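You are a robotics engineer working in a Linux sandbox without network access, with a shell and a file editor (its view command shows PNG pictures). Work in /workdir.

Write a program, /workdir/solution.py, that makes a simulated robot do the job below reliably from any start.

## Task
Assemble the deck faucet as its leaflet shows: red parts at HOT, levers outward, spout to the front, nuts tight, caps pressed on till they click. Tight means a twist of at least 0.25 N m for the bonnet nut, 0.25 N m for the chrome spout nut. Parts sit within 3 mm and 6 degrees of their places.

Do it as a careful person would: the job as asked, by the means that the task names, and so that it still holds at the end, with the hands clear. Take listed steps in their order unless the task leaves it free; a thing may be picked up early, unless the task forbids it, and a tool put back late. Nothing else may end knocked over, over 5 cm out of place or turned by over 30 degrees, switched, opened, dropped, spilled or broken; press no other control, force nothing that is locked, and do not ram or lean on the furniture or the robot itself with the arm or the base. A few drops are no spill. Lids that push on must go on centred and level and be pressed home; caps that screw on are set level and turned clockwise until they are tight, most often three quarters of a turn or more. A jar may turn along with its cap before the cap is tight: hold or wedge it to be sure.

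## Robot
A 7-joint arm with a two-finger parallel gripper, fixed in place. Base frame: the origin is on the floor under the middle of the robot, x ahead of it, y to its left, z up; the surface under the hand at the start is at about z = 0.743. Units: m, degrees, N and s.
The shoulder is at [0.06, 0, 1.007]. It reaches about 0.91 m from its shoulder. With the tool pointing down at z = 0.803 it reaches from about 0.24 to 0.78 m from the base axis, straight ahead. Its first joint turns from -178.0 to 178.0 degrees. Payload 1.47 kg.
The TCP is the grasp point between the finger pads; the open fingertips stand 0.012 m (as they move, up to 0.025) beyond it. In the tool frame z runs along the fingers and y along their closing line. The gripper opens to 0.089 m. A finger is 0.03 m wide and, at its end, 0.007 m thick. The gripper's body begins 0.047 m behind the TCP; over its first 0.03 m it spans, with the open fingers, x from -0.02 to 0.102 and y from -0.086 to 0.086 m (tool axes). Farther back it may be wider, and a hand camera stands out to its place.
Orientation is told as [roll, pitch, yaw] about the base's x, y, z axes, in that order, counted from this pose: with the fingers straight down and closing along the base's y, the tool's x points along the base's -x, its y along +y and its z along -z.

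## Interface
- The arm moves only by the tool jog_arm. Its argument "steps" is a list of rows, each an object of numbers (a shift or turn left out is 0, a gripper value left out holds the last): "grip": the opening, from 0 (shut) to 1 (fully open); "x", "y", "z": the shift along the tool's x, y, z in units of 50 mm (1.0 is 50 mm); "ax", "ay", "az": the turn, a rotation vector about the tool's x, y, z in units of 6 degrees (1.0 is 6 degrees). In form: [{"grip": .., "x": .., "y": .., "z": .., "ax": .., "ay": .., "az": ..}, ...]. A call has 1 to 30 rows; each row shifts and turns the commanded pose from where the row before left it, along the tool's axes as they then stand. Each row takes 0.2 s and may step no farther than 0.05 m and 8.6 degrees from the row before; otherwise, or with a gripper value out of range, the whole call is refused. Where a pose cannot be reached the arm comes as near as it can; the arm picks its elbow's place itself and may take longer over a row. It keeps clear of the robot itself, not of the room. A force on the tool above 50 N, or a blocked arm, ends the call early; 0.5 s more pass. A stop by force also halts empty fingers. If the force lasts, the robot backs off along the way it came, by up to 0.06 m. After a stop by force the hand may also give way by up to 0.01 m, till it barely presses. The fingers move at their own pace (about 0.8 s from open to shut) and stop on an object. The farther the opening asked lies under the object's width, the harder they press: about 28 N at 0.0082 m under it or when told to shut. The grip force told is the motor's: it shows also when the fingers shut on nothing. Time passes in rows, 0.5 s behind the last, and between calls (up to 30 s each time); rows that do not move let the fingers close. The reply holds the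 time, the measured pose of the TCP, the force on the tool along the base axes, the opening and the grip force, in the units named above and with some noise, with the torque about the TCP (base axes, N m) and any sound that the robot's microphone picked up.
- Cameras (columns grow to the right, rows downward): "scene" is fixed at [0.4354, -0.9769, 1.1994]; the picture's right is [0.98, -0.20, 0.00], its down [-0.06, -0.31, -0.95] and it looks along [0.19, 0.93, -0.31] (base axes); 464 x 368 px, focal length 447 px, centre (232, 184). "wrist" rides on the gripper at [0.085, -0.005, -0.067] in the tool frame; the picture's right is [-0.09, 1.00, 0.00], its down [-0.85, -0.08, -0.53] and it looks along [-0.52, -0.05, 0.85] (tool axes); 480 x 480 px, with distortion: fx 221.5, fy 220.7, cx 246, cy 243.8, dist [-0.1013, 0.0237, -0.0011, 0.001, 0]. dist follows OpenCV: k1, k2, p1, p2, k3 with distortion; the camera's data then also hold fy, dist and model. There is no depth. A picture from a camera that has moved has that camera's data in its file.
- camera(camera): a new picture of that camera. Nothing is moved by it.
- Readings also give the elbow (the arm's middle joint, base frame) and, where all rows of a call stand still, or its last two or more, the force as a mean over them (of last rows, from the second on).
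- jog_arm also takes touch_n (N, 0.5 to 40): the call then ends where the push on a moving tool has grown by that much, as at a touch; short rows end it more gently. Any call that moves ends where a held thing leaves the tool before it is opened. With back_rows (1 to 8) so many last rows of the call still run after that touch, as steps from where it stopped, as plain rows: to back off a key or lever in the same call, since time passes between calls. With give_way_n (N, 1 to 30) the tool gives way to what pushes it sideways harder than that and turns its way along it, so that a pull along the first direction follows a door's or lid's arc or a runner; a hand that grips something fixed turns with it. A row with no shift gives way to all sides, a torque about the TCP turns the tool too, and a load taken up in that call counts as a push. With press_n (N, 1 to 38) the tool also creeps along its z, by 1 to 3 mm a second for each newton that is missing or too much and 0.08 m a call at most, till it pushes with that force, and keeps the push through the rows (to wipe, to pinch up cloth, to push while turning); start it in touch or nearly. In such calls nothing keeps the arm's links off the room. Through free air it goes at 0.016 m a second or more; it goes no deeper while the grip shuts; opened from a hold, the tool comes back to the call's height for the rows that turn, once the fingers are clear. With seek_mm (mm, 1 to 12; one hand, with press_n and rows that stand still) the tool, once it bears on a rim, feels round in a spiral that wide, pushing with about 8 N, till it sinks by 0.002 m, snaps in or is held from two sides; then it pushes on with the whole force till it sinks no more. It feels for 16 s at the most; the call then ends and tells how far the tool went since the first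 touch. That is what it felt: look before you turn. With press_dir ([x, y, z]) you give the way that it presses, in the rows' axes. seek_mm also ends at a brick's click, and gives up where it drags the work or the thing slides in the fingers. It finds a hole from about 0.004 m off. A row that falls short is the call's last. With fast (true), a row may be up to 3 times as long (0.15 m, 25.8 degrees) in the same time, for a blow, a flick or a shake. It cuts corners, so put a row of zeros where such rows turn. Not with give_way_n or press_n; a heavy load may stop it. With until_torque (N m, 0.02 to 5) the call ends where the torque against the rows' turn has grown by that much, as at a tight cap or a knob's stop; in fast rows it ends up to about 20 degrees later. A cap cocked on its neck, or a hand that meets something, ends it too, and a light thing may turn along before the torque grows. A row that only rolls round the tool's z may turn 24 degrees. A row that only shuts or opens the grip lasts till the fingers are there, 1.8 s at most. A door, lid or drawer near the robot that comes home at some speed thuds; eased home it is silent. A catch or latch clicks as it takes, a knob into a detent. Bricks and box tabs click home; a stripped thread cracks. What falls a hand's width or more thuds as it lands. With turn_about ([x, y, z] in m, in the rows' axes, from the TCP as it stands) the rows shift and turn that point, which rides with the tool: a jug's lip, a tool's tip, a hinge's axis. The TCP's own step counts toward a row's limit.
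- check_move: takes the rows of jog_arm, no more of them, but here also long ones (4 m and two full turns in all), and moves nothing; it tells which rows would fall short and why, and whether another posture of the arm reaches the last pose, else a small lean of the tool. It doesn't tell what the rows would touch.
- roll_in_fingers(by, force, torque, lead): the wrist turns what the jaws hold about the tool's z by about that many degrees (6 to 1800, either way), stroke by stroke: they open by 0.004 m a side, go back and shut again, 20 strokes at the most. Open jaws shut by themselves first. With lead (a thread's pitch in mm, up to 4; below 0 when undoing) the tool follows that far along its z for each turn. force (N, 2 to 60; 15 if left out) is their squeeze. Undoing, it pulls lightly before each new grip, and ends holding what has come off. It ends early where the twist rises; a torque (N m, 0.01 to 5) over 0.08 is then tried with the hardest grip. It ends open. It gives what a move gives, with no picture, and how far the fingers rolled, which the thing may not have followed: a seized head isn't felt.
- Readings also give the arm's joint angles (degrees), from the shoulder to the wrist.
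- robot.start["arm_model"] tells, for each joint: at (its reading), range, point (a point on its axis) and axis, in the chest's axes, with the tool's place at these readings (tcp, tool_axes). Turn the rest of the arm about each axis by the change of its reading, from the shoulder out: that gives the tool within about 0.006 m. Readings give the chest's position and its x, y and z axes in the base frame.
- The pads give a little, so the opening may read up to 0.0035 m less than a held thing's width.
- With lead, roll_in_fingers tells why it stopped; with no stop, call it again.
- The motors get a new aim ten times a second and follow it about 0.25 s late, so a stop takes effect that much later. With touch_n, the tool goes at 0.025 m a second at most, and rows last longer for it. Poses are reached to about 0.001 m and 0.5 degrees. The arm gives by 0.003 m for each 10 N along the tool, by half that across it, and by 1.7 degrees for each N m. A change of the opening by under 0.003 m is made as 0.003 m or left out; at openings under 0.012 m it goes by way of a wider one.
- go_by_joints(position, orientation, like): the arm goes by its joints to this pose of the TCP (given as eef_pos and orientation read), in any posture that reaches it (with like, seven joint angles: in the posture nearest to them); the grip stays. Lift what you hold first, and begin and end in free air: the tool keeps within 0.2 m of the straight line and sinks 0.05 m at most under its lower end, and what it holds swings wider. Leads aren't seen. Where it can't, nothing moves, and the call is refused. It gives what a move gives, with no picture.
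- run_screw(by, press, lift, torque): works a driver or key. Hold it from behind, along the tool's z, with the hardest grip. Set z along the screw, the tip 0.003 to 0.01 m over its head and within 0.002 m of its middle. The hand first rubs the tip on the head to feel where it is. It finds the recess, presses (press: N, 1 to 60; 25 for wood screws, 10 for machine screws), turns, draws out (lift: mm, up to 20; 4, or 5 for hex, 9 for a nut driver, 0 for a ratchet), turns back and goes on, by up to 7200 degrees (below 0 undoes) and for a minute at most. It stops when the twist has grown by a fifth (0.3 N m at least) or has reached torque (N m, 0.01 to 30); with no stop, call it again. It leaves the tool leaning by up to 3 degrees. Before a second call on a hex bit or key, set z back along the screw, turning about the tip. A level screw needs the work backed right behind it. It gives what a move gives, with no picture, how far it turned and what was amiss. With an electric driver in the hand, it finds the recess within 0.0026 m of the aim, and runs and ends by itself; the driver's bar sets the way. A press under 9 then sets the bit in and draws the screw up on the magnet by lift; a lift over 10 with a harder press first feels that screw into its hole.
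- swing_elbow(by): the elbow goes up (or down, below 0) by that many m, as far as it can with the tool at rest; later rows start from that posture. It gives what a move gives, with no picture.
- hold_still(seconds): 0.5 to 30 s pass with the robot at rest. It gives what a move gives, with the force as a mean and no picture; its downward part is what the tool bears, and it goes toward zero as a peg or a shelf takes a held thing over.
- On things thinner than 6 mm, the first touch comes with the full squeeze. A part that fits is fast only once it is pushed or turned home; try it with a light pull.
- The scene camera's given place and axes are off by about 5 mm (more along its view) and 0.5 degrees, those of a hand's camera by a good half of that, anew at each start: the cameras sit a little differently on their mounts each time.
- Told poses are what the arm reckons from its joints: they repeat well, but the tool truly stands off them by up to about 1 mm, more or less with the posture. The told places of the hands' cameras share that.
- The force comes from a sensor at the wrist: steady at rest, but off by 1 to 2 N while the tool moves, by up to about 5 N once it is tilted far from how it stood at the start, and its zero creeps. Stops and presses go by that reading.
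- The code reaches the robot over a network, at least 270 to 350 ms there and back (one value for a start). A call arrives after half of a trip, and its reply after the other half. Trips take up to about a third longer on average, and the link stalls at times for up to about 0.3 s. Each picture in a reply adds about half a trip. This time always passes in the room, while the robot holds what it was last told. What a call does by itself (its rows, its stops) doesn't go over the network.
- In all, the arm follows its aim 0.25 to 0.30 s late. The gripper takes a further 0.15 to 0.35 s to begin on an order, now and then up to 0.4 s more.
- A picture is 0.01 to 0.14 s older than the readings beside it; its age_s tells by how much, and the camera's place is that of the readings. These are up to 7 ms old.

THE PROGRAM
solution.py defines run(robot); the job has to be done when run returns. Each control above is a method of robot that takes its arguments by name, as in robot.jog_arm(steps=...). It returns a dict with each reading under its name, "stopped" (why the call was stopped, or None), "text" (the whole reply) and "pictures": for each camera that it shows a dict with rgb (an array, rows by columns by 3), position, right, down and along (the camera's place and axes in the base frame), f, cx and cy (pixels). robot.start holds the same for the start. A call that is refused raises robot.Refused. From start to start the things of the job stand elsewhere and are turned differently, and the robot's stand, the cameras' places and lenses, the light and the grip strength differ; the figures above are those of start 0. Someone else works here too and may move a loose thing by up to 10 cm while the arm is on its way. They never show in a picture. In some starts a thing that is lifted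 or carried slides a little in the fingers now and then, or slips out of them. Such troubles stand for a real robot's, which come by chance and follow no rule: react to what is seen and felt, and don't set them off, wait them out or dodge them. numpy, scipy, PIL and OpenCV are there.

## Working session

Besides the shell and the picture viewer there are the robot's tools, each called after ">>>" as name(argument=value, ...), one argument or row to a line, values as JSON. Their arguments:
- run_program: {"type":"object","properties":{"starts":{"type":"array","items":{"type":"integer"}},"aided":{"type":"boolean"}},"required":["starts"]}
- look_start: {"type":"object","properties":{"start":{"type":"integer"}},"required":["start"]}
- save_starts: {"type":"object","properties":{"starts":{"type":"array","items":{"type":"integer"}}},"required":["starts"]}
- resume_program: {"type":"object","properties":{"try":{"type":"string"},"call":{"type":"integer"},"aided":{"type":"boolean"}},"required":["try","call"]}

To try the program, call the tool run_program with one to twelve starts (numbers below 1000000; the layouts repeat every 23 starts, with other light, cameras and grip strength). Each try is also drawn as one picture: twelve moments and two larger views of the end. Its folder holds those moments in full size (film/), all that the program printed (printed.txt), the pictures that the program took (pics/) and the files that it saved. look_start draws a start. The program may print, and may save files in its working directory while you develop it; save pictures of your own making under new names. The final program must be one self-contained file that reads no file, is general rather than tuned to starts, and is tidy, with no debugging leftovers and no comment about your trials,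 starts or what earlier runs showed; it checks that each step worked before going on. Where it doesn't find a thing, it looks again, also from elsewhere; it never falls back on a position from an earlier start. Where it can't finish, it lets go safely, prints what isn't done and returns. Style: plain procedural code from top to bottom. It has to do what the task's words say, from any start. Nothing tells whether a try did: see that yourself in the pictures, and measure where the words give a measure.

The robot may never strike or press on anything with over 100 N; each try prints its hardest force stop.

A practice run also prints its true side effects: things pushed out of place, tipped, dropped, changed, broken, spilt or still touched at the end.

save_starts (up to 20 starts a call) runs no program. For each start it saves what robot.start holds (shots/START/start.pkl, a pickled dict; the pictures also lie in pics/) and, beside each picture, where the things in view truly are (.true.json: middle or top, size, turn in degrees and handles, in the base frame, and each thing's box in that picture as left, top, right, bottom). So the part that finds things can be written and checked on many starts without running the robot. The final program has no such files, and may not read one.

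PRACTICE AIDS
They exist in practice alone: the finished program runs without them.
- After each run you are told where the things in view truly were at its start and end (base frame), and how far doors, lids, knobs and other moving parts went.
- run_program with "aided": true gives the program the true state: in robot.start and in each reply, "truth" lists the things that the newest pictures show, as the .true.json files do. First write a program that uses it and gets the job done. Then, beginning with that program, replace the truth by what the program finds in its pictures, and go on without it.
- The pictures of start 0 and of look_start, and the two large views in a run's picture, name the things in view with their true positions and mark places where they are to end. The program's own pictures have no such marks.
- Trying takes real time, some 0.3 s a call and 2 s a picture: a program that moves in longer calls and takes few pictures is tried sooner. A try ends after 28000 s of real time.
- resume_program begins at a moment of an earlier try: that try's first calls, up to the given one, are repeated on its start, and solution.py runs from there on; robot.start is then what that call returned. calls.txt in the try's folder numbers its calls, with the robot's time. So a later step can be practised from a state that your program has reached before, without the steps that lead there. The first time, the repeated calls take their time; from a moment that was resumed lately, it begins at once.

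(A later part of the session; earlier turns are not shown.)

```bash
cd /workdir; ls; ls src dev; wc -l src/*; cat src/a_head.py
```

```text
dev
pics
runs
shots
solution.py
src
start0
tmp
dev:
build.sh
cal_test.py
cal_test2.py
closeset.py
data.py
ed.py
lg.py
lib0.py
lib1.py
m1.py
m2.py
off.py
pics.py
plot_layouts.py
res.py
sets.py
sheet.py
trouble.py
truth.py
vis0.py

src:
a_head.py
b_move.py
c_cam.py
d_edge.py
e_scene.py
f_aided.py
f_parts.py
g_work.py
z_dev.py
  161 src/a_head.py
  225 src/b_move.py
  119 src/c_cam.py
   64 src/d_edge.py
  121 src/e_scene.py
   34 src/f_aided.py
  242 src/f_parts.py
  405 src/g_work.py
   51 src/z_dev.py
 1422 total
"""Assemble the deck faucet with the hand camera and the sense of touch.

Places are in m and angles in degrees. The shapes of things are in mm at size 1;
the size of the set is measured on the faucet.
"""
from types import SimpleNamespace

import cv2
import numpy as np
from scipy.spatial.transform import Rotation

MM = 0.001
UP = np.array([0.0, 0.0, 1.0])
FULL_OPENING = 0.0887
STILL = {"x": 0.0}
READING_ZERO = np.diag([-1.0, 1.0, -1.0])
TABLE_ROUGHLY = 0.743

# The faucet's frame: x to its back, y to HOT, z up from the deck that it is mounted on.
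DECK_HEIGHT = 0.06
STAND = (-45, 45, -150, 150, 0, -60, 0)
CRADLE = (-22, 150, -20, 20, 0, -12, 2)   # what the spout lies on, in the spout's frame
SITES = {"HOT": 101.0, "COLD": -101.0, "the post": 0.0}
LABEL_TOP, SOCKET_TOP, STEM_TOP, POST_TOP = 14.3, 32.4, 73.6, 96.0

# Each kind of part: material, the width that is gripped, the fingertips' height over its foot,
# and the corners of its section as radius and height.
SHAPES = {
    "seat": ("black", 20.0, 8.5, [(4.7, 0), (10, 0), (10, 16), (4.7, 16)]),
    "cartridge": ("brass", 9.0, 33.0, [(0, 0), (10, 0), (10, 15.5), (13, 15.5), (13, 20), (8.7, 20), (8.7, 31),
                                       (3, 31), (3, 53.4), (0, 53.4)]),
    "bonnet nut": ("brass", 39.7, 3.0, [(15.3, 0), (19.6, 0), (19.6, 14.9), (9.4, 14.9), (9.4, 11.5), (15.3, 11.5)]),
    "cover": ("chrome", 48.6, 10.0, [(20.8, 0), (24.3, 0), (22.9, 29), (9.7, 31.9), (9.7, 28.5), (20, 27)]),
    "lever": ("chrome", 26.6, 3.0, [(0, 0), (13.3, 0), (13.3, 16), (0, 16)]),
    "button": ("colour", 21.9, 2.5, [(3.6, 0), (11, 0), (10.7, 11), (0, 12.6), (0, 8), (3.6, 8)]),
    "ring": ("white", 35.8, 1.8, [(11, 0), (17.9, 0), (17.9, 7.9), (11, 7.9)]),
    "spout": ("chrome", 16.0, 10.0, [(11.2, 0), (17.9, 0), (17.9, 33), (11.2, 33)]),
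    "spout nut": ("chrome", 35.8, 2.5, [(9.1, 0), (17.2, 0), (17.2, 12), (9.1, 12)]),
    "cap": ("black", 26.7, 2.0, [(10, 0), (13.4, 0), (13.2, 11.5), (0, 15.9), (0, 11), (10, 10)]),
}
# What is not round: x from and to, half width at these, z from and to, rise along x, and whether it is solid.
BARS = {
    "cartridge": [(-4.5, 4.5, 4.5, 4.5, 31, 46.8, 0, True)],
    "lever": [(12, 65, 5, 7, 0, 10, 0, True), (-4.8, 4.8, 4.8, 4.8, 0, 16, 0, False)],
    "spout": [(16, 145, 7.5, 7.5, 15, 23, 19, True)],
}
COLLAR = (20, 31)   # the coloured stretch of a cartridge
LUGS = 6.0   # how far a cartridge stays out while its lugs miss their slots
# How a part can lie when it has toppled: tilt and roll.
TOPPLED = {"seat": [(0, 90)], "cartridge": [(0, 106)], "lever": [(-6, 90), (-6, -90), (-5, 180)]}
TOPPLED.update({kind: [(0, 90), (0, 180)] for kind in ("bonnet nut", "cover", "button", "cap")})
# A toppled part is gripped along its x, at its middle unless told here: the point and the width.
TOPPLED_GRIPS = {"cartridge": ((0, 0, 16), 26.0), "lever": ((26, 0, 6), 78.9)}
# Logarithms of brightness, redness and yellowness, against the leaflet's paper.
TONES = {"black": (-0.85, -0.03, -0.08), "brass": (-0.28, 0.12, 0.54), "chrome": (-0.33, -0.02, -0.04),
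         "white": (0.19, -0.02, -0.02), "red": (-0.64, 0.79, 0.44), "blue": (-0.47, -0.4, -0.67)}
TONE_WEIGHTS = (0.4, 1.2, 1.0)
SPOUT_GRIP = 40.0   # from the hub along the tube, near the centre of mass
# How far the hand leans and stands aside. A part that needs an odd grasp is first moved to a better place.
PLAIN_GRASP = [(0, 0)]
ODD_GRASPS = [(lean, aside * MM) for lean in (0, 5) for aside in (-4, 4, -8, 8)]
ODD_GRASPS += [(lean, 0) for lean in (*range(10, 66, 5), -10, -20)]
SWING = (58, -37)   # the leans between which the hand can swing close over the table

# The leaflet's steps: part, site, and the height of the part's foot when it has been set on.
STEPS = [
    ("seat", "HOT", 4.0), ("seat", "COLD", 4.0),
    ("red cartridge", "HOT", 19.5), ("blue cartridge", "COLD", 19.5),
    ("bonnet nut", "HOT", 32.7), ("bonnet nut", "COLD", 32.7),
    ("cover", "HOT", 16.0), ("cover", "COLD", 16.0),
    ("lever", "HOT", 49.3), ("lever", "COLD", 49.3),
    ("red button", "HOT", 66.8), ("blue button", "COLD", 66.8),
    ("ring", "the post", 24.0), ("spout", "the post", 32.0), ("ring", "the post", 65.3),
    ("spout nut", "the post", 84.0), ("cap", "the post", 87.0),
]
THREADS = {"bonnet nut": (1.4, 5.0), "spout nut": (1.55, 11.0)}   # pitch and travel
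TIGHT = 0.38   # N m
HOME = 4.2 * MM   # a part that catches on its way stays more than this too high

arm = SimpleNamespace()     # the robot, its last reply, its poses and what it holds
world = SimpleNamespace()   # what has been found out about the camera, the table and the things


class Failed(Exception):
    """Something did not work, and may be tried again."""


class Stuck(Exception):
    """The job cannot be finished."""


# ---------------------------------------------------------------- geometry
# A pose of the tool is x, y, z, yaw and lean. A placing of a thing is x, y, z, yaw, tilt, roll and size.

def heading(angle):
    angle = np.radians(angle)
    return np.stack([np.cos(angle), np.sin(angle), 0 * angle], -1)


def bearing(vector):
    return np.degrees(np.arctan2(vector[1], vector[0]))


def wrap(angle, period=360):
    return (angle + period / 2) % period - period / 2


def apart(one, other):
    return np.linalg.norm(one[..., :2] - other[..., :2], axis=-1)


def azimuth(point):
    return bearing(point[:2] - arm.shoulder[:2])


def polar(angle, distance, z):
    return np.r_[(arm.shoulder + distance * heading(angle))[:2], z]


def frame(yaw, tilt=0.0, roll=0.0):
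    """Rows: the axes of a thing whose x points to yaw and rises by tilt, and that is rolled about it."""
    (c, s, _), (cr, sr, _) = heading(tilt), heading(roll)
    side, top = heading(yaw + 90), c * UP - s * heading(yaw)
    return np.array([c * heading(yaw) + s * UP, cr * side + sr * top, cr * top - sr * side])


def tool_axes(pose):
    """Columns: the tool's axes. The camera is on the side of yaw, and the fingers lean out to that side."""
    return frame(pose[3], pose[4]).T * [1, -1, -1]


def make_pose(place, yaw, lean=0.0):
    """Yaw is counted from straight outward, the middle of the last joint's range."""
    return np.r_[place[:3], azimuth(place) + wrap(yaw - azimuth(place)), lean]


def raised(pose, height):
    return np.r_[pose[:2], pose[2] + height, pose[3:]]


def placed(points, placing):
    return placing[:3] + np.asarray(points) @ frame(*placing[3:6]) * placing[6] * MM


def unplaced(points, placing):
    return (points - placing[:3]) @ frame(*placing[3:6]).T / (placing[6] * MM)


def sized(millimetres):
    return millimetres * MM * world.faucet[6]


def fingertip(opening):
    """How far the fingertips stand beyond the TCP."""
    return np.sqrt(0.055 ** 2 - (opening / 2 - 0.009) ** 2) - 0.0299


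def grid(centre, half, step):
    """A level square of points; its rows run along x."""
    ticks = np.arange(-round(half / step), round(half / step) + 1) * step
    return centre[:3] + np.stack(np.meshgrid(ticks, ticks, [0.0], indexing="ij"), -1)[:, :, 0]
```

```bash
cd /workdir; cat src/b_move.py
```

```text
# ---------------------------------------------------------------- reach and clearance
# A solid is a placing and a block: x from, x to, y from, y to, rounding around that, z from, z to.

def new_part(name, placing=None):
    kind = name.removeprefix("red ").removeprefix("blue ")
    material, width, grip_height, section = SHAPES[kind]
    radius, height = np.max(section, axis=0)
    grip = SPOUT_GRIP * (kind == "spout"), 0, grip_height
    toppled = placing is not None and placing[5] != 0
    if toppled:
        grip, width = TOPPLED_GRIPS.get(kind, ((0, 0, height / 2), width))
    return SimpleNamespace(name=name, kind=kind, material=material, section=section, bars=BARS.get(kind, []),
                           radius=radius, height=height, grip=grip, width=width, placing=placing, toppled=toppled)


def blocks_of(part):
    discs = [(0, 0, 0, 0, radius, 0, z) for radius, z in part.section
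             if sum(other[0] >= radius and other[1] >= z for other in part.section) == 1]
    more = {"cartridge": [(0, 0, 0, 0, 6, 0, 47)], "lever": [(0, 59, 0, 0, 7, 0, 10)],
            "spout": [(0, 45, 0, 0, 8, 12, 34), (60, 140, 0, 0, 8, 4, 47)]}
    return discs + more.get(part.kind, [])


def solids_of(parts):
    return [(part.placing, block) for part in parts for block in blocks_of(part)]


def solids_but(part=None):
    return world.fixed + world.cradle + solids_of(other for other in world.loose if other is not part)


def distances(points, solids):
    """From each point to the nearest of the solids."""
    least = np.full(points.shape[:-1], np.inf)
    for placing, (x0, x1, y0, y1, rounding, z0, z1) in solids:
        x, y, z = np.moveaxis(unplaced(points, placing), -1, 0)
        beside = np.hypot(x - x.clip(x0, x1), y - y.clip(y0, y1)) - rounding
        least = np.minimum(least, np.hypot(beside.clip(0), z - z.clip(z0, z1)) * placing[6] * MM)
    return least


def room_over(points, solids):
    """From the upright through each point of the table to the nearest of the solids."""
    heights = world.table + np.array([5, 25, 60, 100, 140]) * MM
    return distances(points[..., None, :3] * [1, 1, 0] + heights[:, None] * UP, solids).min(-1)


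def wrist_of(pose):
    along = tool_axes(pose)[:, 2]
    behind = pose[:3] - 0.247 * along
    across = behind - arm.shoulder - (behind - arm.shoulder) @ along * along
    return behind - 0.076 * across / np.linalg.norm(across)


def spare_reach(pose):
    return 0.6488 - np.linalg.norm(wrist_of(pose) - arm.shoulder)


def hand_balls(opening):
    """Balls that fill the hand: x, y, z in the tool's axes, and radius."""
    finger = [(x, 3.5, z, 4) for x in (-11.5, -4, 4, 11.5) for z in (-3.5, -14, -26)]
    finger += [(0, 7, -16, 8), (0, 7, -27, 8), (-7, 10, -40, 8), (7, 10, -40, 8)]
    finger += [(0, 7, -52, 15), (0, 21, -52, 10), (0, 31, -61, 10), (0, 40, -70, 10)]
    body = [(0, y, -66, 23) for y in (-31, -10, 10, 31)] + [(0, y, -95, 30) for y in (-24, 0, 24)]
    body += [(0, y, z, 38) for y in (-16, 16) for z in (-128, -160)] + [(0, 0, z, 46) for z in (-200, -235, -270)]
    body += [(-44, -7, -95, 18), (-44, 7, -95, 18), (92, -5, -78, 21), (70, -5, -95, 9), (52, -5, -108, 9)]
    finger = np.array(finger) * MM + [0, opening / 2, fingertip(opening), 0]
    return np.concatenate([finger, finger * [1, -1, 1, 1], np.array(body) * MM])


def link_balls(pose):
    """Balls that fill the cranked forearm, with the elbow up."""
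    wrist = wrist_of(pose)
    length = np.linalg.norm(wrist - arm.shoulder)
    ahead = (wrist - arm.shoulder) / length
    side = heading(azimuth(wrist) + 90)
    along = min((length ** 2 + 0.2977 ** 2 - 0.3512 ** 2) / (2 * length), 0.2977)
    elbow = arm.shoulder + along * ahead + np.sqrt(0.2977 ** 2 - along ** 2) * np.cross(ahead, side)
    crank = (elbow + wrist) / 2 + 0.1 * np.cross(wrist - elbow, side)
    centres = np.vstack([np.linspace(elbow, crank, 5), np.linspace(crank, wrist, 5),
                         wrist + 0.045 * side, wrist - 0.045 * side])
    return np.c_[centres, np.full(len(centres), 0.049)]


def load_balls(pose):
    points = [(x, 0, z0 + rounding / 2, sized(rounding)) for x0, x1, _, _, rounding, z0, _ in blocks_of(arm.held)
              for x in range(x0, x1 + 1, 20)]
    return np.c_[placed(np.array(points)[:, :3], held_placing(pose)), np.array(points)[:, 3]]


def clearances(poses, opening, solids, loaded=False):
    hand, balls = hand_balls(opening), []
    for pose in poses:
        groups = [np.c_[pose[:3] + hand[:, :3] @ tool_axes(pose).T, hand[:, 3]], link_balls(pose)]
        balls.append(np.vstack(groups + ([load_balls(pose)] if loaded else [])))
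    balls = np.array(balls)
    return (distances(balls[..., :3], solids) - balls[..., 3]).min(1)


def held_placing(pose):
    return np.r_[pose[:3] + arm.hold[:3] @ frame(pose[3]), pose[3] + arm.hold[3], arm.hold[4:]]


def holding_pose(foot, yaw, lean=0.0):
    """The pose with this yaw that brings the held part's foot to a place."""
    return make_pose(foot[:3] - arm.hold[:3] @ frame(yaw), yaw, lean)


def within_reach(pose, spare=0.012):
    while spare_reach(pose) < spare and apart(pose, arm.shoulder) > 0.3:
        pose = np.r_[pose[:3] - 0.003 * heading(azimuth(pose)), pose[3:]]
    return pose


def leg(start, end):
    """Poses one row apart on a way that swings round the robot."""
    first, last = (np.r_[azimuth(pose), apart(pose, arm.shoulder), pose[2:]] for pose in (start, end))
    stride = 0.025 if arm.held else 0.042
    count = int(max(np.linalg.norm(end[:3] - start[:3]) / stride, np.linalg.norm(end[3:] - start[3:]) / 8)) + 1
    return [within_reach(np.r_[polar(*row[:3]), row[3:]], 0.004) for row in np.linspace(first, last, count + 1)[1:]]


# ---------------------------------------------------------------- moving

def note(reply):
    arm.reply = reply
    arm.at = np.array(reply["eef_pos"])
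    arm.axes = Rotation.from_euler("xyz", reply["orientation"], degrees=True).as_matrix() @ READING_ZERO
    arm.opening = reply["opening"]
    return reply


def trust_reading(share=1.0):
    """Rows count from the commanded pose, which is not told: draw its estimate to the measured one."""
    arm.aim = arm.aim + share * (arm.at - arm.aim)
    turn = Rotation.from_matrix(arm.aim_axes.T @ arm.axes).as_rotvec()
    arm.aim_axes = arm.aim_axes @ Rotation.from_rotvec(share * turn).as_matrix()


def rows_to(pose, step=0.048, turn_step=8.4):
    shift = pose[:3] - arm.aim
    turn = Rotation.from_matrix(arm.aim_axes.T @ tool_axes(pose)).as_rotvec()
    count = int(max(np.linalg.norm(shift) / step, np.degrees(np.linalg.norm(turn)) / turn_step)) + 1
    rows = []
    for _ in range(count):
        values = np.r_[shift @ arm.aim_axes / 0.05, np.degrees(turn) / 6] / count
        rows.append(dict(zip(("x", "y", "z", "ax", "ay", "az"), values.tolist())))
        arm.aim_axes = arm.aim_axes @ Rotation.from_rotvec(turn / count).as_matrix()
    arm.aim, arm.pose = pose[:3].copy(), pose.copy()
    return rows


def grip_row(opening):
    return {"grip": float(np.clip(opening / FULL_OPENING, 0, 1))}


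def jog(rows, **options):
    """Run the rows and tell why they were stopped, if they were."""
    for first in range(0, len(rows), 30):
        stopped = note(arm.robot.jog_arm(steps=rows[first:first + 30], **options))["stopped"]
        if stopped:
            break
    if stopped or np.linalg.norm(arm.at - arm.aim) > 1.5 * MM:
        trust_reading()
        yaw = bearing(arm.axes[:, 1]) + 90
        arm.pose = make_pose(arm.at, yaw, np.degrees(np.arctan2(arm.axes[2, 0], -arm.axes[2, 2])))
    else:
        trust_reading(0.25)
    if arm.held and ("left the tool" in str(stopped) or arm.opening < 0.5 * sized(arm.held.width)):
        part, arm.held = arm.held, None
        part.placing = held_placing(arm.pose)
        world.upset.add(part.name)
        raise Failed(f"the {part.name} slipped out of the fingers")
    return stopped


def move(pose):
    """A short straight move through free air."""
    if jog(rows_to(pose) + [STILL]):
        raise Failed(f"a move was stopped: {arm.reply['stopped']}")


def feel_towards(pose, step=2 * MM):
    return jog(rows_to(pose, step) + [STILL], touch_n=3.5)


def set_grip(opening):
    jog([grip_row(opening), STILL])


def travel(goal, opening=None):
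    """Up, across and down. What is held is carried no higher than it has to be."""
    level = max((min if arm.held else max)(arm.pose[2], goal[2]), world.table + 0.1 * (not arm.held))
    if arm.held:
        level = max(level, world.table + 0.02 + arm.pose[2] - extremes(arm.held, held_placing(arm.pose))[:, 2].min())
    start, end = (raised(pose, level - pose[2]) for pose in (arm.pose, goal))
    across = [start] + leg(start, end)
    lifts = np.zeros(len(across))
    for _ in range(25):
        poses = [within_reach(raised(pose, lift), 0.004) for pose, lift in zip(across, lifts)]
        blocked = clearances(poses, max(arm.opening, opening or 0), solids_but(), arm.held) < 0.018
        if not blocked.any():
            break
        lifts += 0.012 * blocked
        lifts = np.minimum(np.maximum.accumulate(lifts), np.maximum.accumulate(lifts[::-1])[::-1])
    poses = [within_reach(raised(pose, lifts[max(k - 1, 0):k + 2].max()), 0.004) for k, pose in enumerate(across)]
    up, across, down = ([row for pose in stretch for row in rows_to(pose)] + [STILL]
                        for stretch in (leg(arm.pose, poses[0]), poses[1:], leg(poses[-1], goal)))
    if opening is not None:
        across[0].update(grip_row(opening))
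    if jog(up + across + down):
        raise Failed(f"a move was stopped: {arm.reply['stopped']}")
    if np.linalg.norm(arm.at - goal[:3]) > 0.02:
        raise Failed("the arm did not get where it was sent")


def straighten(pose):
    """Go to a pose by the joints, ending with the elbow up and the wrist untwisted."""
    angles = Rotation.from_matrix(tool_axes(pose) @ READING_ZERO).as_euler("xyz", degrees=True)
    posture = [float(azimuth(pose)), -10, 0, 90, 0, 80, 0]
    note(arm.robot.go_by_joints(position=pose[:3].tolist(), orientation=angles.tolist(), like=posture))
    trust_reading()
    move(pose)
```

```bash
cd /workdir; cat src/g_work.py
```

```text
# ---------------------------------------------------------------- taking and setting down

def opening_for(part):
    return min(sized(part.width) + (0.02 if part.width < 18 else 0.012), FULL_OPENING)


def grasp_pose(part, yaw, lean, aside):
    """Upright, the pads stand aside from the part's middle as told; leaning, their lower corners take it."""
    point = placed(part.grip, part.placing) - 0.005 * part.toppled * UP
    corner = np.array([-0.015 * np.sign(lean), 0, fingertip(sized(part.width))])
    aside -= np.sign(lean) * np.interp(abs(lean), (0, 20, 45), (0.015, 0.005, 0))
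    return make_pose(point + aside * heading(yaw) - tool_axes([0, 0, 0, yaw, lean]) @ corner, yaw, lean)


def grasp_yaws(part, lean):
    """The yaws at which the jaws fit the part, each with what it costs."""
    own = part.placing[3]
    if part.toppled and (part.placing[5] != 180 or part.bars):
        return [(own + turn, 0) for turn in (-90, 90)]
    if part.kind == "cartridge":
        return [(own + turn, 0) for turn in (0, 90, 180, 270)]
    if part.kind == "spout":
        return [(own + turn, 0) for turn in (0, 180)
                if abs(wrap(world.faucet[3] + 180 + turn - azimuth(world.faucet))) < 150]
    if part.kind == "lever":
        # Fingers that lean far only reach the hub's middle, so an arm that points away is not in their way.
        return [(own + turn + skew, abs(skew) / 20) for turn in (0, 180) for skew in range(-60, 61, 10)
                if abs(skew) <= 20 or lean > 40 and (turn == 0 or abs(skew) <= 30)]
    return [(world.faucet[3] + turn, 0) for turn in range(0, 360, 15 if lean else 10)]


def plan_grasp(part, styles, solids, least_room):
    """The cheapest grasp that is in reach and clear all the way down, as yaw, lean and aside; or None."""
    best, found = np.inf, None
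    for lean, aside in styles:
        for yaw, cost in grasp_yaws(part, lean):
            pose = grasp_pose(part, yaw, lean, aside)
            spare = min(spare_reach(pose), spare_reach(raised(pose, 0.04)))
            twist = abs(pose[3] - azimuth(pose))
            cost += twist / 90 + abs(lean) / 15 + abs(aside) / 0.008 + max(0, 0.018 - spare) / 0.004
            if twist > 160 or spare < (0.005 if lean else 0.01) or cost > best:
                continue
            way_down = [within_reach(raised(pose, z), 0.004) for z in (0, 0.015, 0.03, 0.06, 0.09, 0.12, 0.16)]
            room = clearances(way_down, opening_for(part), solids).min()
            cost += max(0, 0.012 - room) / 0.003 + max(0, 0.004 - room) / 0.0005
            if room > least_room and cost < best:
                best, found = cost, (yaw, lean, aside)
    return found


def off_the_stand(part):
    """The shift that takes a part out from under the rim of the faucet's stand."""
    place = frame(world.faucet[3]) @ (part.placing[:3] - world.faucet[:3])
    corner = np.array([STAND[1], STAND[3], np.inf]) * MM
    away = (place - place.clip(-corner, corner)) @ frame(world.faucet[3])
    return away * max(0, (sized(part.radius) + 0.008) / (np.linalg.norm(away) + 1e-6) - 1)


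def close_on(part):
    """Tells whether the jaws have found the part."""
    set_grip(0)
    if not -3.5 * MM < arm.opening - sized(part.width) < 2.5 * MM:
        set_grip(opening_for(part))
        return False
    offset = frame(arm.pose[3]) @ (part.placing[:3] - arm.at)
    offset[1] -= frame(arm.pose[3])[1] @ (placed(part.grip, part.placing) - arm.at)
    arm.held, arm.hold = part, np.r_[offset, wrap(part.placing[3] - arm.pose[3]), part.placing[4:]]
    if part.kind in ("cartridge", "spout"):
        arm.hold[3] = 90 * round(arm.hold[3] / 90)
    forget(part)
    return True


def take(part):
    """Grip and lift a part that has just been inspected. Tells whether the grasp is a plain one."""
    solids = solids_but(part)
    grasp = plan_grasp(part, PLAIN_GRASP, solids, 0.004) or plan_grasp(part, PLAIN_GRASP + ODD_GRASPS, solids, -0.002)
    if grasp is None:
        raise Failed(f"the hand cannot get at the {part.name}")
    rise = extremes(part, part.placing)[:, 2].max() - placed(part.grip, part.placing)[2] + 0.012 + 0.005 * part.toppled
    travel(raised(grasp_pose(part, *grasp), rise), opening_for(part))
    confirm(part)
    pose = grasp_pose(part, *grasp)
    move(raised(pose, rise - 0.008))
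    if feel_towards(pose, 3 * MM) and arm.at[2] > pose[2] + 2.5 * MM:
        raise Failed(f"the fingers met something over the {part.name}")
    if not close_on(part):
        raise Failed(f"the fingers did not close on the {part.name}")
    move(raised(pose, rise) + np.r_[off_the_stand(part), 0, 0])
    return grasp[1:] in PLAIN_GRASP


def let_go():
    part, arm.held = arm.held, None
    part.placing = held_placing(np.r_[arm.at, arm.pose[3:]])
    set_grip(opening_for(part))
    move(raised(arm.pose, extremes(part, part.placing)[:, 2].max() - placed(part.grip, part.placing)[2] + 0.015))


def free_spots(solids, distances_out):
    """Bare places on the table, the near and roomy ones first."""
    spots = np.array([polar(azimuth(world.faucet) + turn, distance, world.table)
                      for turn in range(-60, 61, 4) for distance in distances_out])
    room = room_over(spots, solids)
    usable = (room > 0.045) & (clutter_at(spots) < 0.06) & (apart(spots, world.faucet) < 0.45)
    return spots[usable][np.argsort((apart(spots, arm.pose) + 6 * (0.1 - room).clip(0))[usable])]


def set_aside():
    """Put the held part on a free patch of the table where it can be taken upright."""
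    part, solids = arm.held, solids_but() + finished_faucet()
    under = held_placing(arm.pose)[2] - extremes(part, held_placing(arm.pose))[:, 2].min()
    for spot in free_spots(solids, np.arange(0.4, 0.67, 0.02)):
        pose = holding_pose(spot + under * UP, arm.pose[3] + azimuth(spot) - azimuth(arm.pose), arm.pose[4])
        if clearances([raised(pose, z) for z in (0, 0.04, 0.08, 0.12)], opening_for(part), solids, True).min() > 0.012:
            break
    else:
        raise Stuck(f"there is no free place for the {part.name}")
    travel(raised(pose, 0.015))
    feel_towards(raised(pose, -0.03), 1.5 * MM)
    world.loose.append(part)
    let_go()
    part.placing[2] = world.table + under
    untwist()


def swing_pose(part, middle, lean):
    """A pose in which the pads reach just past the middle of a part, and their lower corners clear the table."""
    c, s, _ = heading(abs(lean) + 1e-3)
    from_corner = np.clip((middle[2] - world.table - 0.002 - 0.004 * c) / s, 0.002, 0.015)
    on_pad = [np.sign(lean) * (from_corner - 0.015), 0, fingertip(sized(part.width)) - 0.004]
    return make_pose(middle - tool_axes([0, 0, 0, azimuth(middle), lean]) @ on_pad, azimuth(middle), lean)


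def stand_up():
    """Lay the toppled part in a roomy place and tip it upright, by a quarter turn with each swing of the hand."""
    part, solids = arm.held, solids_but()
    grip_height = lambda roll: placed(part.grip, resting(part, 0, roll))[2]
    roll = part.placing[5]
    for spot in free_spots(solids, (0.42, 0.45, 0.48)):
        middle = np.r_[spot[:2], grip_height(roll)]
        poses = [raised(swing_pose(part, middle, lean), z) for lean in np.linspace(*SWING, 8) for z in (0, 0.04)]
        if clearances(poses, opening_for(part), solids).min() > 0.008:
            break
    else:
        raise Stuck(f"there is no room to stand the {part.name} up")
    either_way = roll == 180 or part.kind == "seat"
    first, last = SWING if either_way or roll * arm.hold[3] < 0 else SWING[::-1]
    swings = round(abs(roll) / 90)
    last = np.clip(last, first - abs(roll) / swings, first + abs(roll) / swings)
    travel(raised(swing_pose(part, middle, 0), 0.015))
    for swing in range(swings + 1):
        feel_towards(raised(arm.pose, -0.06), 1.5 * MM)
        arm.held = None
        move(raised(arm.pose, MM))
        set_grip(sized(part.width) + 0.005)
        if swing < swings:
            middle[2] = grip_height(roll / (swing + 1))
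            jog([row for lean in np.linspace(arm.pose[4], first, 16) for row in rows_to(swing_pose(part, middle, lean))])
            set_grip(0)
            on_pad = (middle - arm.at) @ arm.axes
            jog([row for lean in np.linspace(first, last, 18) for row in rows_to(make_pose(
                middle + 0.025 * UP - tool_axes([0, 0, 0, azimuth(middle), lean]) @ on_pad, azimuth(middle), lean), 0.012)])
    set_grip(opening_for(part) + 0.01)
    move(raised(arm.pose, 0.06))
    world.loose.append(new_part(part.name, np.r_[middle[:2], world.table, world.faucet[3:]]))
    untwist()


def untwist():
    joints = arm.reply["joint angles"]
    if max(abs(joints[2]), abs(joints[4])) > 35:
        travel(lookout(azimuth(arm.pose), 0.5, 0))
        straighten(arm.pose)


def back_off():
    """After a mishap: rise slowly till the hand is clear of the faucet, and put down what it holds."""
    near = distances(arm.at, world.fixed[:3]) < 0.07
    clear = max(arm.pose[2], world.table + (0.23 if near else 0.1))
    jog([row for pose in leg(arm.pose, raised(arm.pose, clear - arm.pose[2])) for row in rows_to(pose, 0.01)])
    if arm.held:
        set_aside()


def persist(action, *arguments):
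    """Do something, trying again after each mishap."""
    for attempt in range(7):
        try:
            if attempt:
                back_off()
            return action(*arguments)
        except Failed as mishap:
            print(f"Trying again: {mishap}.")
    raise Stuck("it failed too often")


def look_again(part):
    found = inspect(part)
    if found is None or found.name != part.name:
        raise Failed(f"the {part.name} is not where it was")
    return found


def bring_within_reach():
    """While the faucet is still bare, move the parts that an upright hand could not take later."""
    find_missing()
    for part in sorted(world.loose, key=lambda part: apart(part.placing, arm.shoulder)):
        if part.kind != "spout" and not plan_grasp(part, PLAIN_GRASP, solids_but(part) + finished_faucet(), 0.006):
            take(look_again(part))
            set_aside()


def fetch(name, seat):
    """Take up the nearest such part so that it can be fitted."""
    for _ in range(5):
        find_missing()
        part = min((part for part in world.loose if part.name == name), key=lambda part: apart(part.placing, seat))
        if not take(look_again(part)):
            set_aside()
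        elif arm.held.toppled:
            stand_up()
        else:
            return arm.held
    raise Stuck(f"the {name} cannot be taken upright")


# ---------------------------------------------------------------- fitting the parts

def seat_of(name, site, foot):
    turn = {"lever": np.sign(SITES[site]) * 90, "spout": 180}.get(name, 0)
    return np.r_[placed((0, SITES[site], foot), world.faucet), world.faucet[3] + turn, world.faucet[4:]]


def finished_faucet():
    return solids_of(new_part(step[0], seat_of(*step)) for step in STEPS)


def solids_beside(seat):
    return [(placing, block) for placing, block in solids_but()
            if block[1] or apart(placed((0, block[2], 0), placing), seat) > 0.01]


def press(*forces):
    """Press down with these forces in turn, till something clicks, and ease off. Tells whether it clicked."""
    # Under load the arm gives outward; pressing a little inward keeps the push upright.
    way = -UP - 0.28 * heading(azimuth(arm.pose))
    way = (way @ arm.aim_axes / np.linalg.norm(way)).tolist()
    for force in forces:
        jog([STILL] * 9, press_n=force, press_dir=way)
        clicked = "snap" in arm.reply["text"]
        if clicked:
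            break
    jog([STILL] * 7, press_n=1, press_dir=way)
    return clicked


def lower_onto(z, beyond, slack=HOME):
    """Lower the hand to a height, pushing and feeling round where the held part sticks. Tells whether it got there."""
    for remedy in ({}, {"press_n": 9}, {"press_n": 8, "seek_mm": 3}, {"press_n": 9}, {"press_n": 8, "seek_mm": 4}):
        if remedy:
            jog([STILL] * 6, **remedy)
        feel_towards(raised(arm.pose, z - beyond - arm.pose[2]))
        DEBUG2(arm.held.name, remedy, 'short %.1f' % ((arm.at[2] - z) / MM))
        if arm.at[2] < z + slack:
            return True
    return False


def key_in(z):
    """A cartridge's lugs are in line with one pair of its stem's flats: turn it till they sink into their slots."""
    square = arm.pose[3]
    for turn in (0, 90, 95, 85, 5, -5):
        before = arm.pose[3]
        if turn_hand(before - square - turn, 6, 0.13)[1]:
            turn_hand(arm.pose[3] - before, 6, 1.0)
            return lower_onto(z, 3 * MM, 2 * HOME)
        jog([STILL] * 6, press_n=9)
        jog([STILL] * 5, press_n=1)
        DEBUG2('key', turn, 'short %.1f' % ((arm.at[2] - z) / MM))
        if arm.at[2] < z + 2.5 * MM:
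            return True
    return False


def set_on(part, site, seat):
    top = SOCKET_TOP if part.kind in ("seat", "cartridge") else POST_TOP if site == "the post" else STEM_TOP
    top = world.faucet[2] + sized(top)
    # The fingers cannot follow a seat into its socket or a ring to the post's foot: these slide the last bit.
    depth = {"seat": sized(part.grip[2]) - MM, "ring": 0.058}.get(part.kind, np.inf)
    z, beyond = max(seat[2], top - depth) - arm.hold[2], 3 * MM * (seat[2] > top - depth)
    yaw = azimuth(seat) + wrap(seat[3] - azimuth(seat), 180)
    if part.kind in ("lever", "spout"):
        yaw = seat[3] - arm.hold[3]
    travel(holding_pose(np.r_[seat[:2], top + 0.012], yaw))
    move(holding_pose(np.r_[seat[:2], top + 0.007], yaw))
    if part.kind == "cartridge":
        home = lower_onto(z, beyond, sized(LUGS + 2)) and key_in(z)
    else:
        home = lower_onto(z, beyond)
    if not home:
        raise Failed(f"the {part.name} did not go home at {site}")


def turn_hand(angle, row_angle, torque):
    """Turn clockwise up to a torque. Gives how far it went and if it was stopped."""
    count = max(int(np.ceil(abs(angle) / row_angle)), 1)
    first = arm.pose[3]
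    rows_to(arm.pose - [0, 0, 0, angle, 0])
    stopped = jog([{"az": float(angle / count / 6)}] * count + [STILL], until_torque=torque)
    return first - arm.pose[3], stopped


def screw_down(part, seat):
    pitch, length = (sized(value) for value in THREADS[part.kind])
    opening = sized(part.width) + 0.008
    top = np.r_[seat[:2], arm.at[2]]
    yaws = azimuth(seat) + np.arange(-160, 161, 10)
    clear = clearances([np.r_[top - length * UP, yaw, 0] for yaw in yaws], opening, solids_beside(seat)) > 0.006
    span = max(np.split(yaws, np.flatnonzero(~clear)), key=len)[1:]
    if len(span) < 4:
        raise Stuck(f"there is no room to turn the {part.name}")
    turned = 0
    while turned < 2 * 360 * length / pitch:
        angle, stopped = turn_hand(arm.pose[3] - span[0], 20, 0.15)
        turned += angle
        if stopped:
            angle, stopped = turn_hand(min(40, arm.pose[3] - span[0] + 8), 3, TIGHT)
            turned += angle
            if stopped:
                return
        arm.held = None
        set_grip(opening)
        turn_hand(arm.pose[3] - span[-1], 23, 1.0)
        move(np.r_[top - min(pitch * turned / 360, length) * UP, span[-1], 0])
        set_grip(0)
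        arm.held = part
    raise Failed(f"the {part.name} does not get tight")


def press_home(part):
    """Press on the part's top with shut fingers till it clicks."""
    pose = make_pose(placed((0, 0, part.height), part.placing) + fingertip(0) * UP, arm.pose[3])
    set_grip(0)
    for _ in range(3):
        move(raised(pose, 0.004))
        feel_towards(raised(pose, -0.005), MM)
        clicked = press(15, 27, 38)
        trust_reading()
        move(raised(pose, 0.015))
        if clicked:
            return
    raise Stuck(f"the {part.name} did not click")


def fit(name, site, foot):
    seat = seat_of(name, site, foot)
    part = fetch(name, seat)
    set_on(part, site, seat)
    if part.kind in THREADS:
        screw_down(part, seat)
    let_go()
    part.placing = seat
    if part.kind in ("button", "cap"):
        press_home(part)
    world.fixed += solids_of([part])
    world.done += 1


def take_stock():
    views = survey()
    measure_faucet()
    map_table(views)
    search(views)
    find_missing()
    map_table(views)
    world.cradle = [(part.placing, CRADLE) for part in world.loose if part.kind == "spout"]


def withdraw():
    back_off()
    travel(lookout(azimuth(arm.pose), 0.5, 0), FULL_OPENING)


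def run(robot):
    arm.robot, arm.held = robot, None
    note(robot.start)
    arm.aim, arm.aim_axes = arm.at, arm.axes
    arm.shoulder = np.add(robot.start["chest position"], robot.start["arm_model"]["point"][0])
    arm.camera = (robot.start["pictures"]["wrist"]["position"] - arm.at) @ arm.axes
    world.mount, world.table = np.zeros(6), TABLE_ROUGHLY
    world.fixed, world.cradle, world.loose, world.upset, world.done = [], [], [], set(), 0
    try:
        persist(take_stock)
        persist(bring_within_reach)
        for step in STEPS:
            persist(fit, *step)
    except (Stuck, robot.Refused) as trouble:
        print(f"Stopped: {trouble}. Not done:", ", ".join(f"{name} at {site}" for name, site, _ in STEPS[world.done:]))
    try:
        persist(withdraw)
    except (Stuck, robot.Refused) as trouble:
        print(f"The hand could not be withdrawn: {trouble}.")
```

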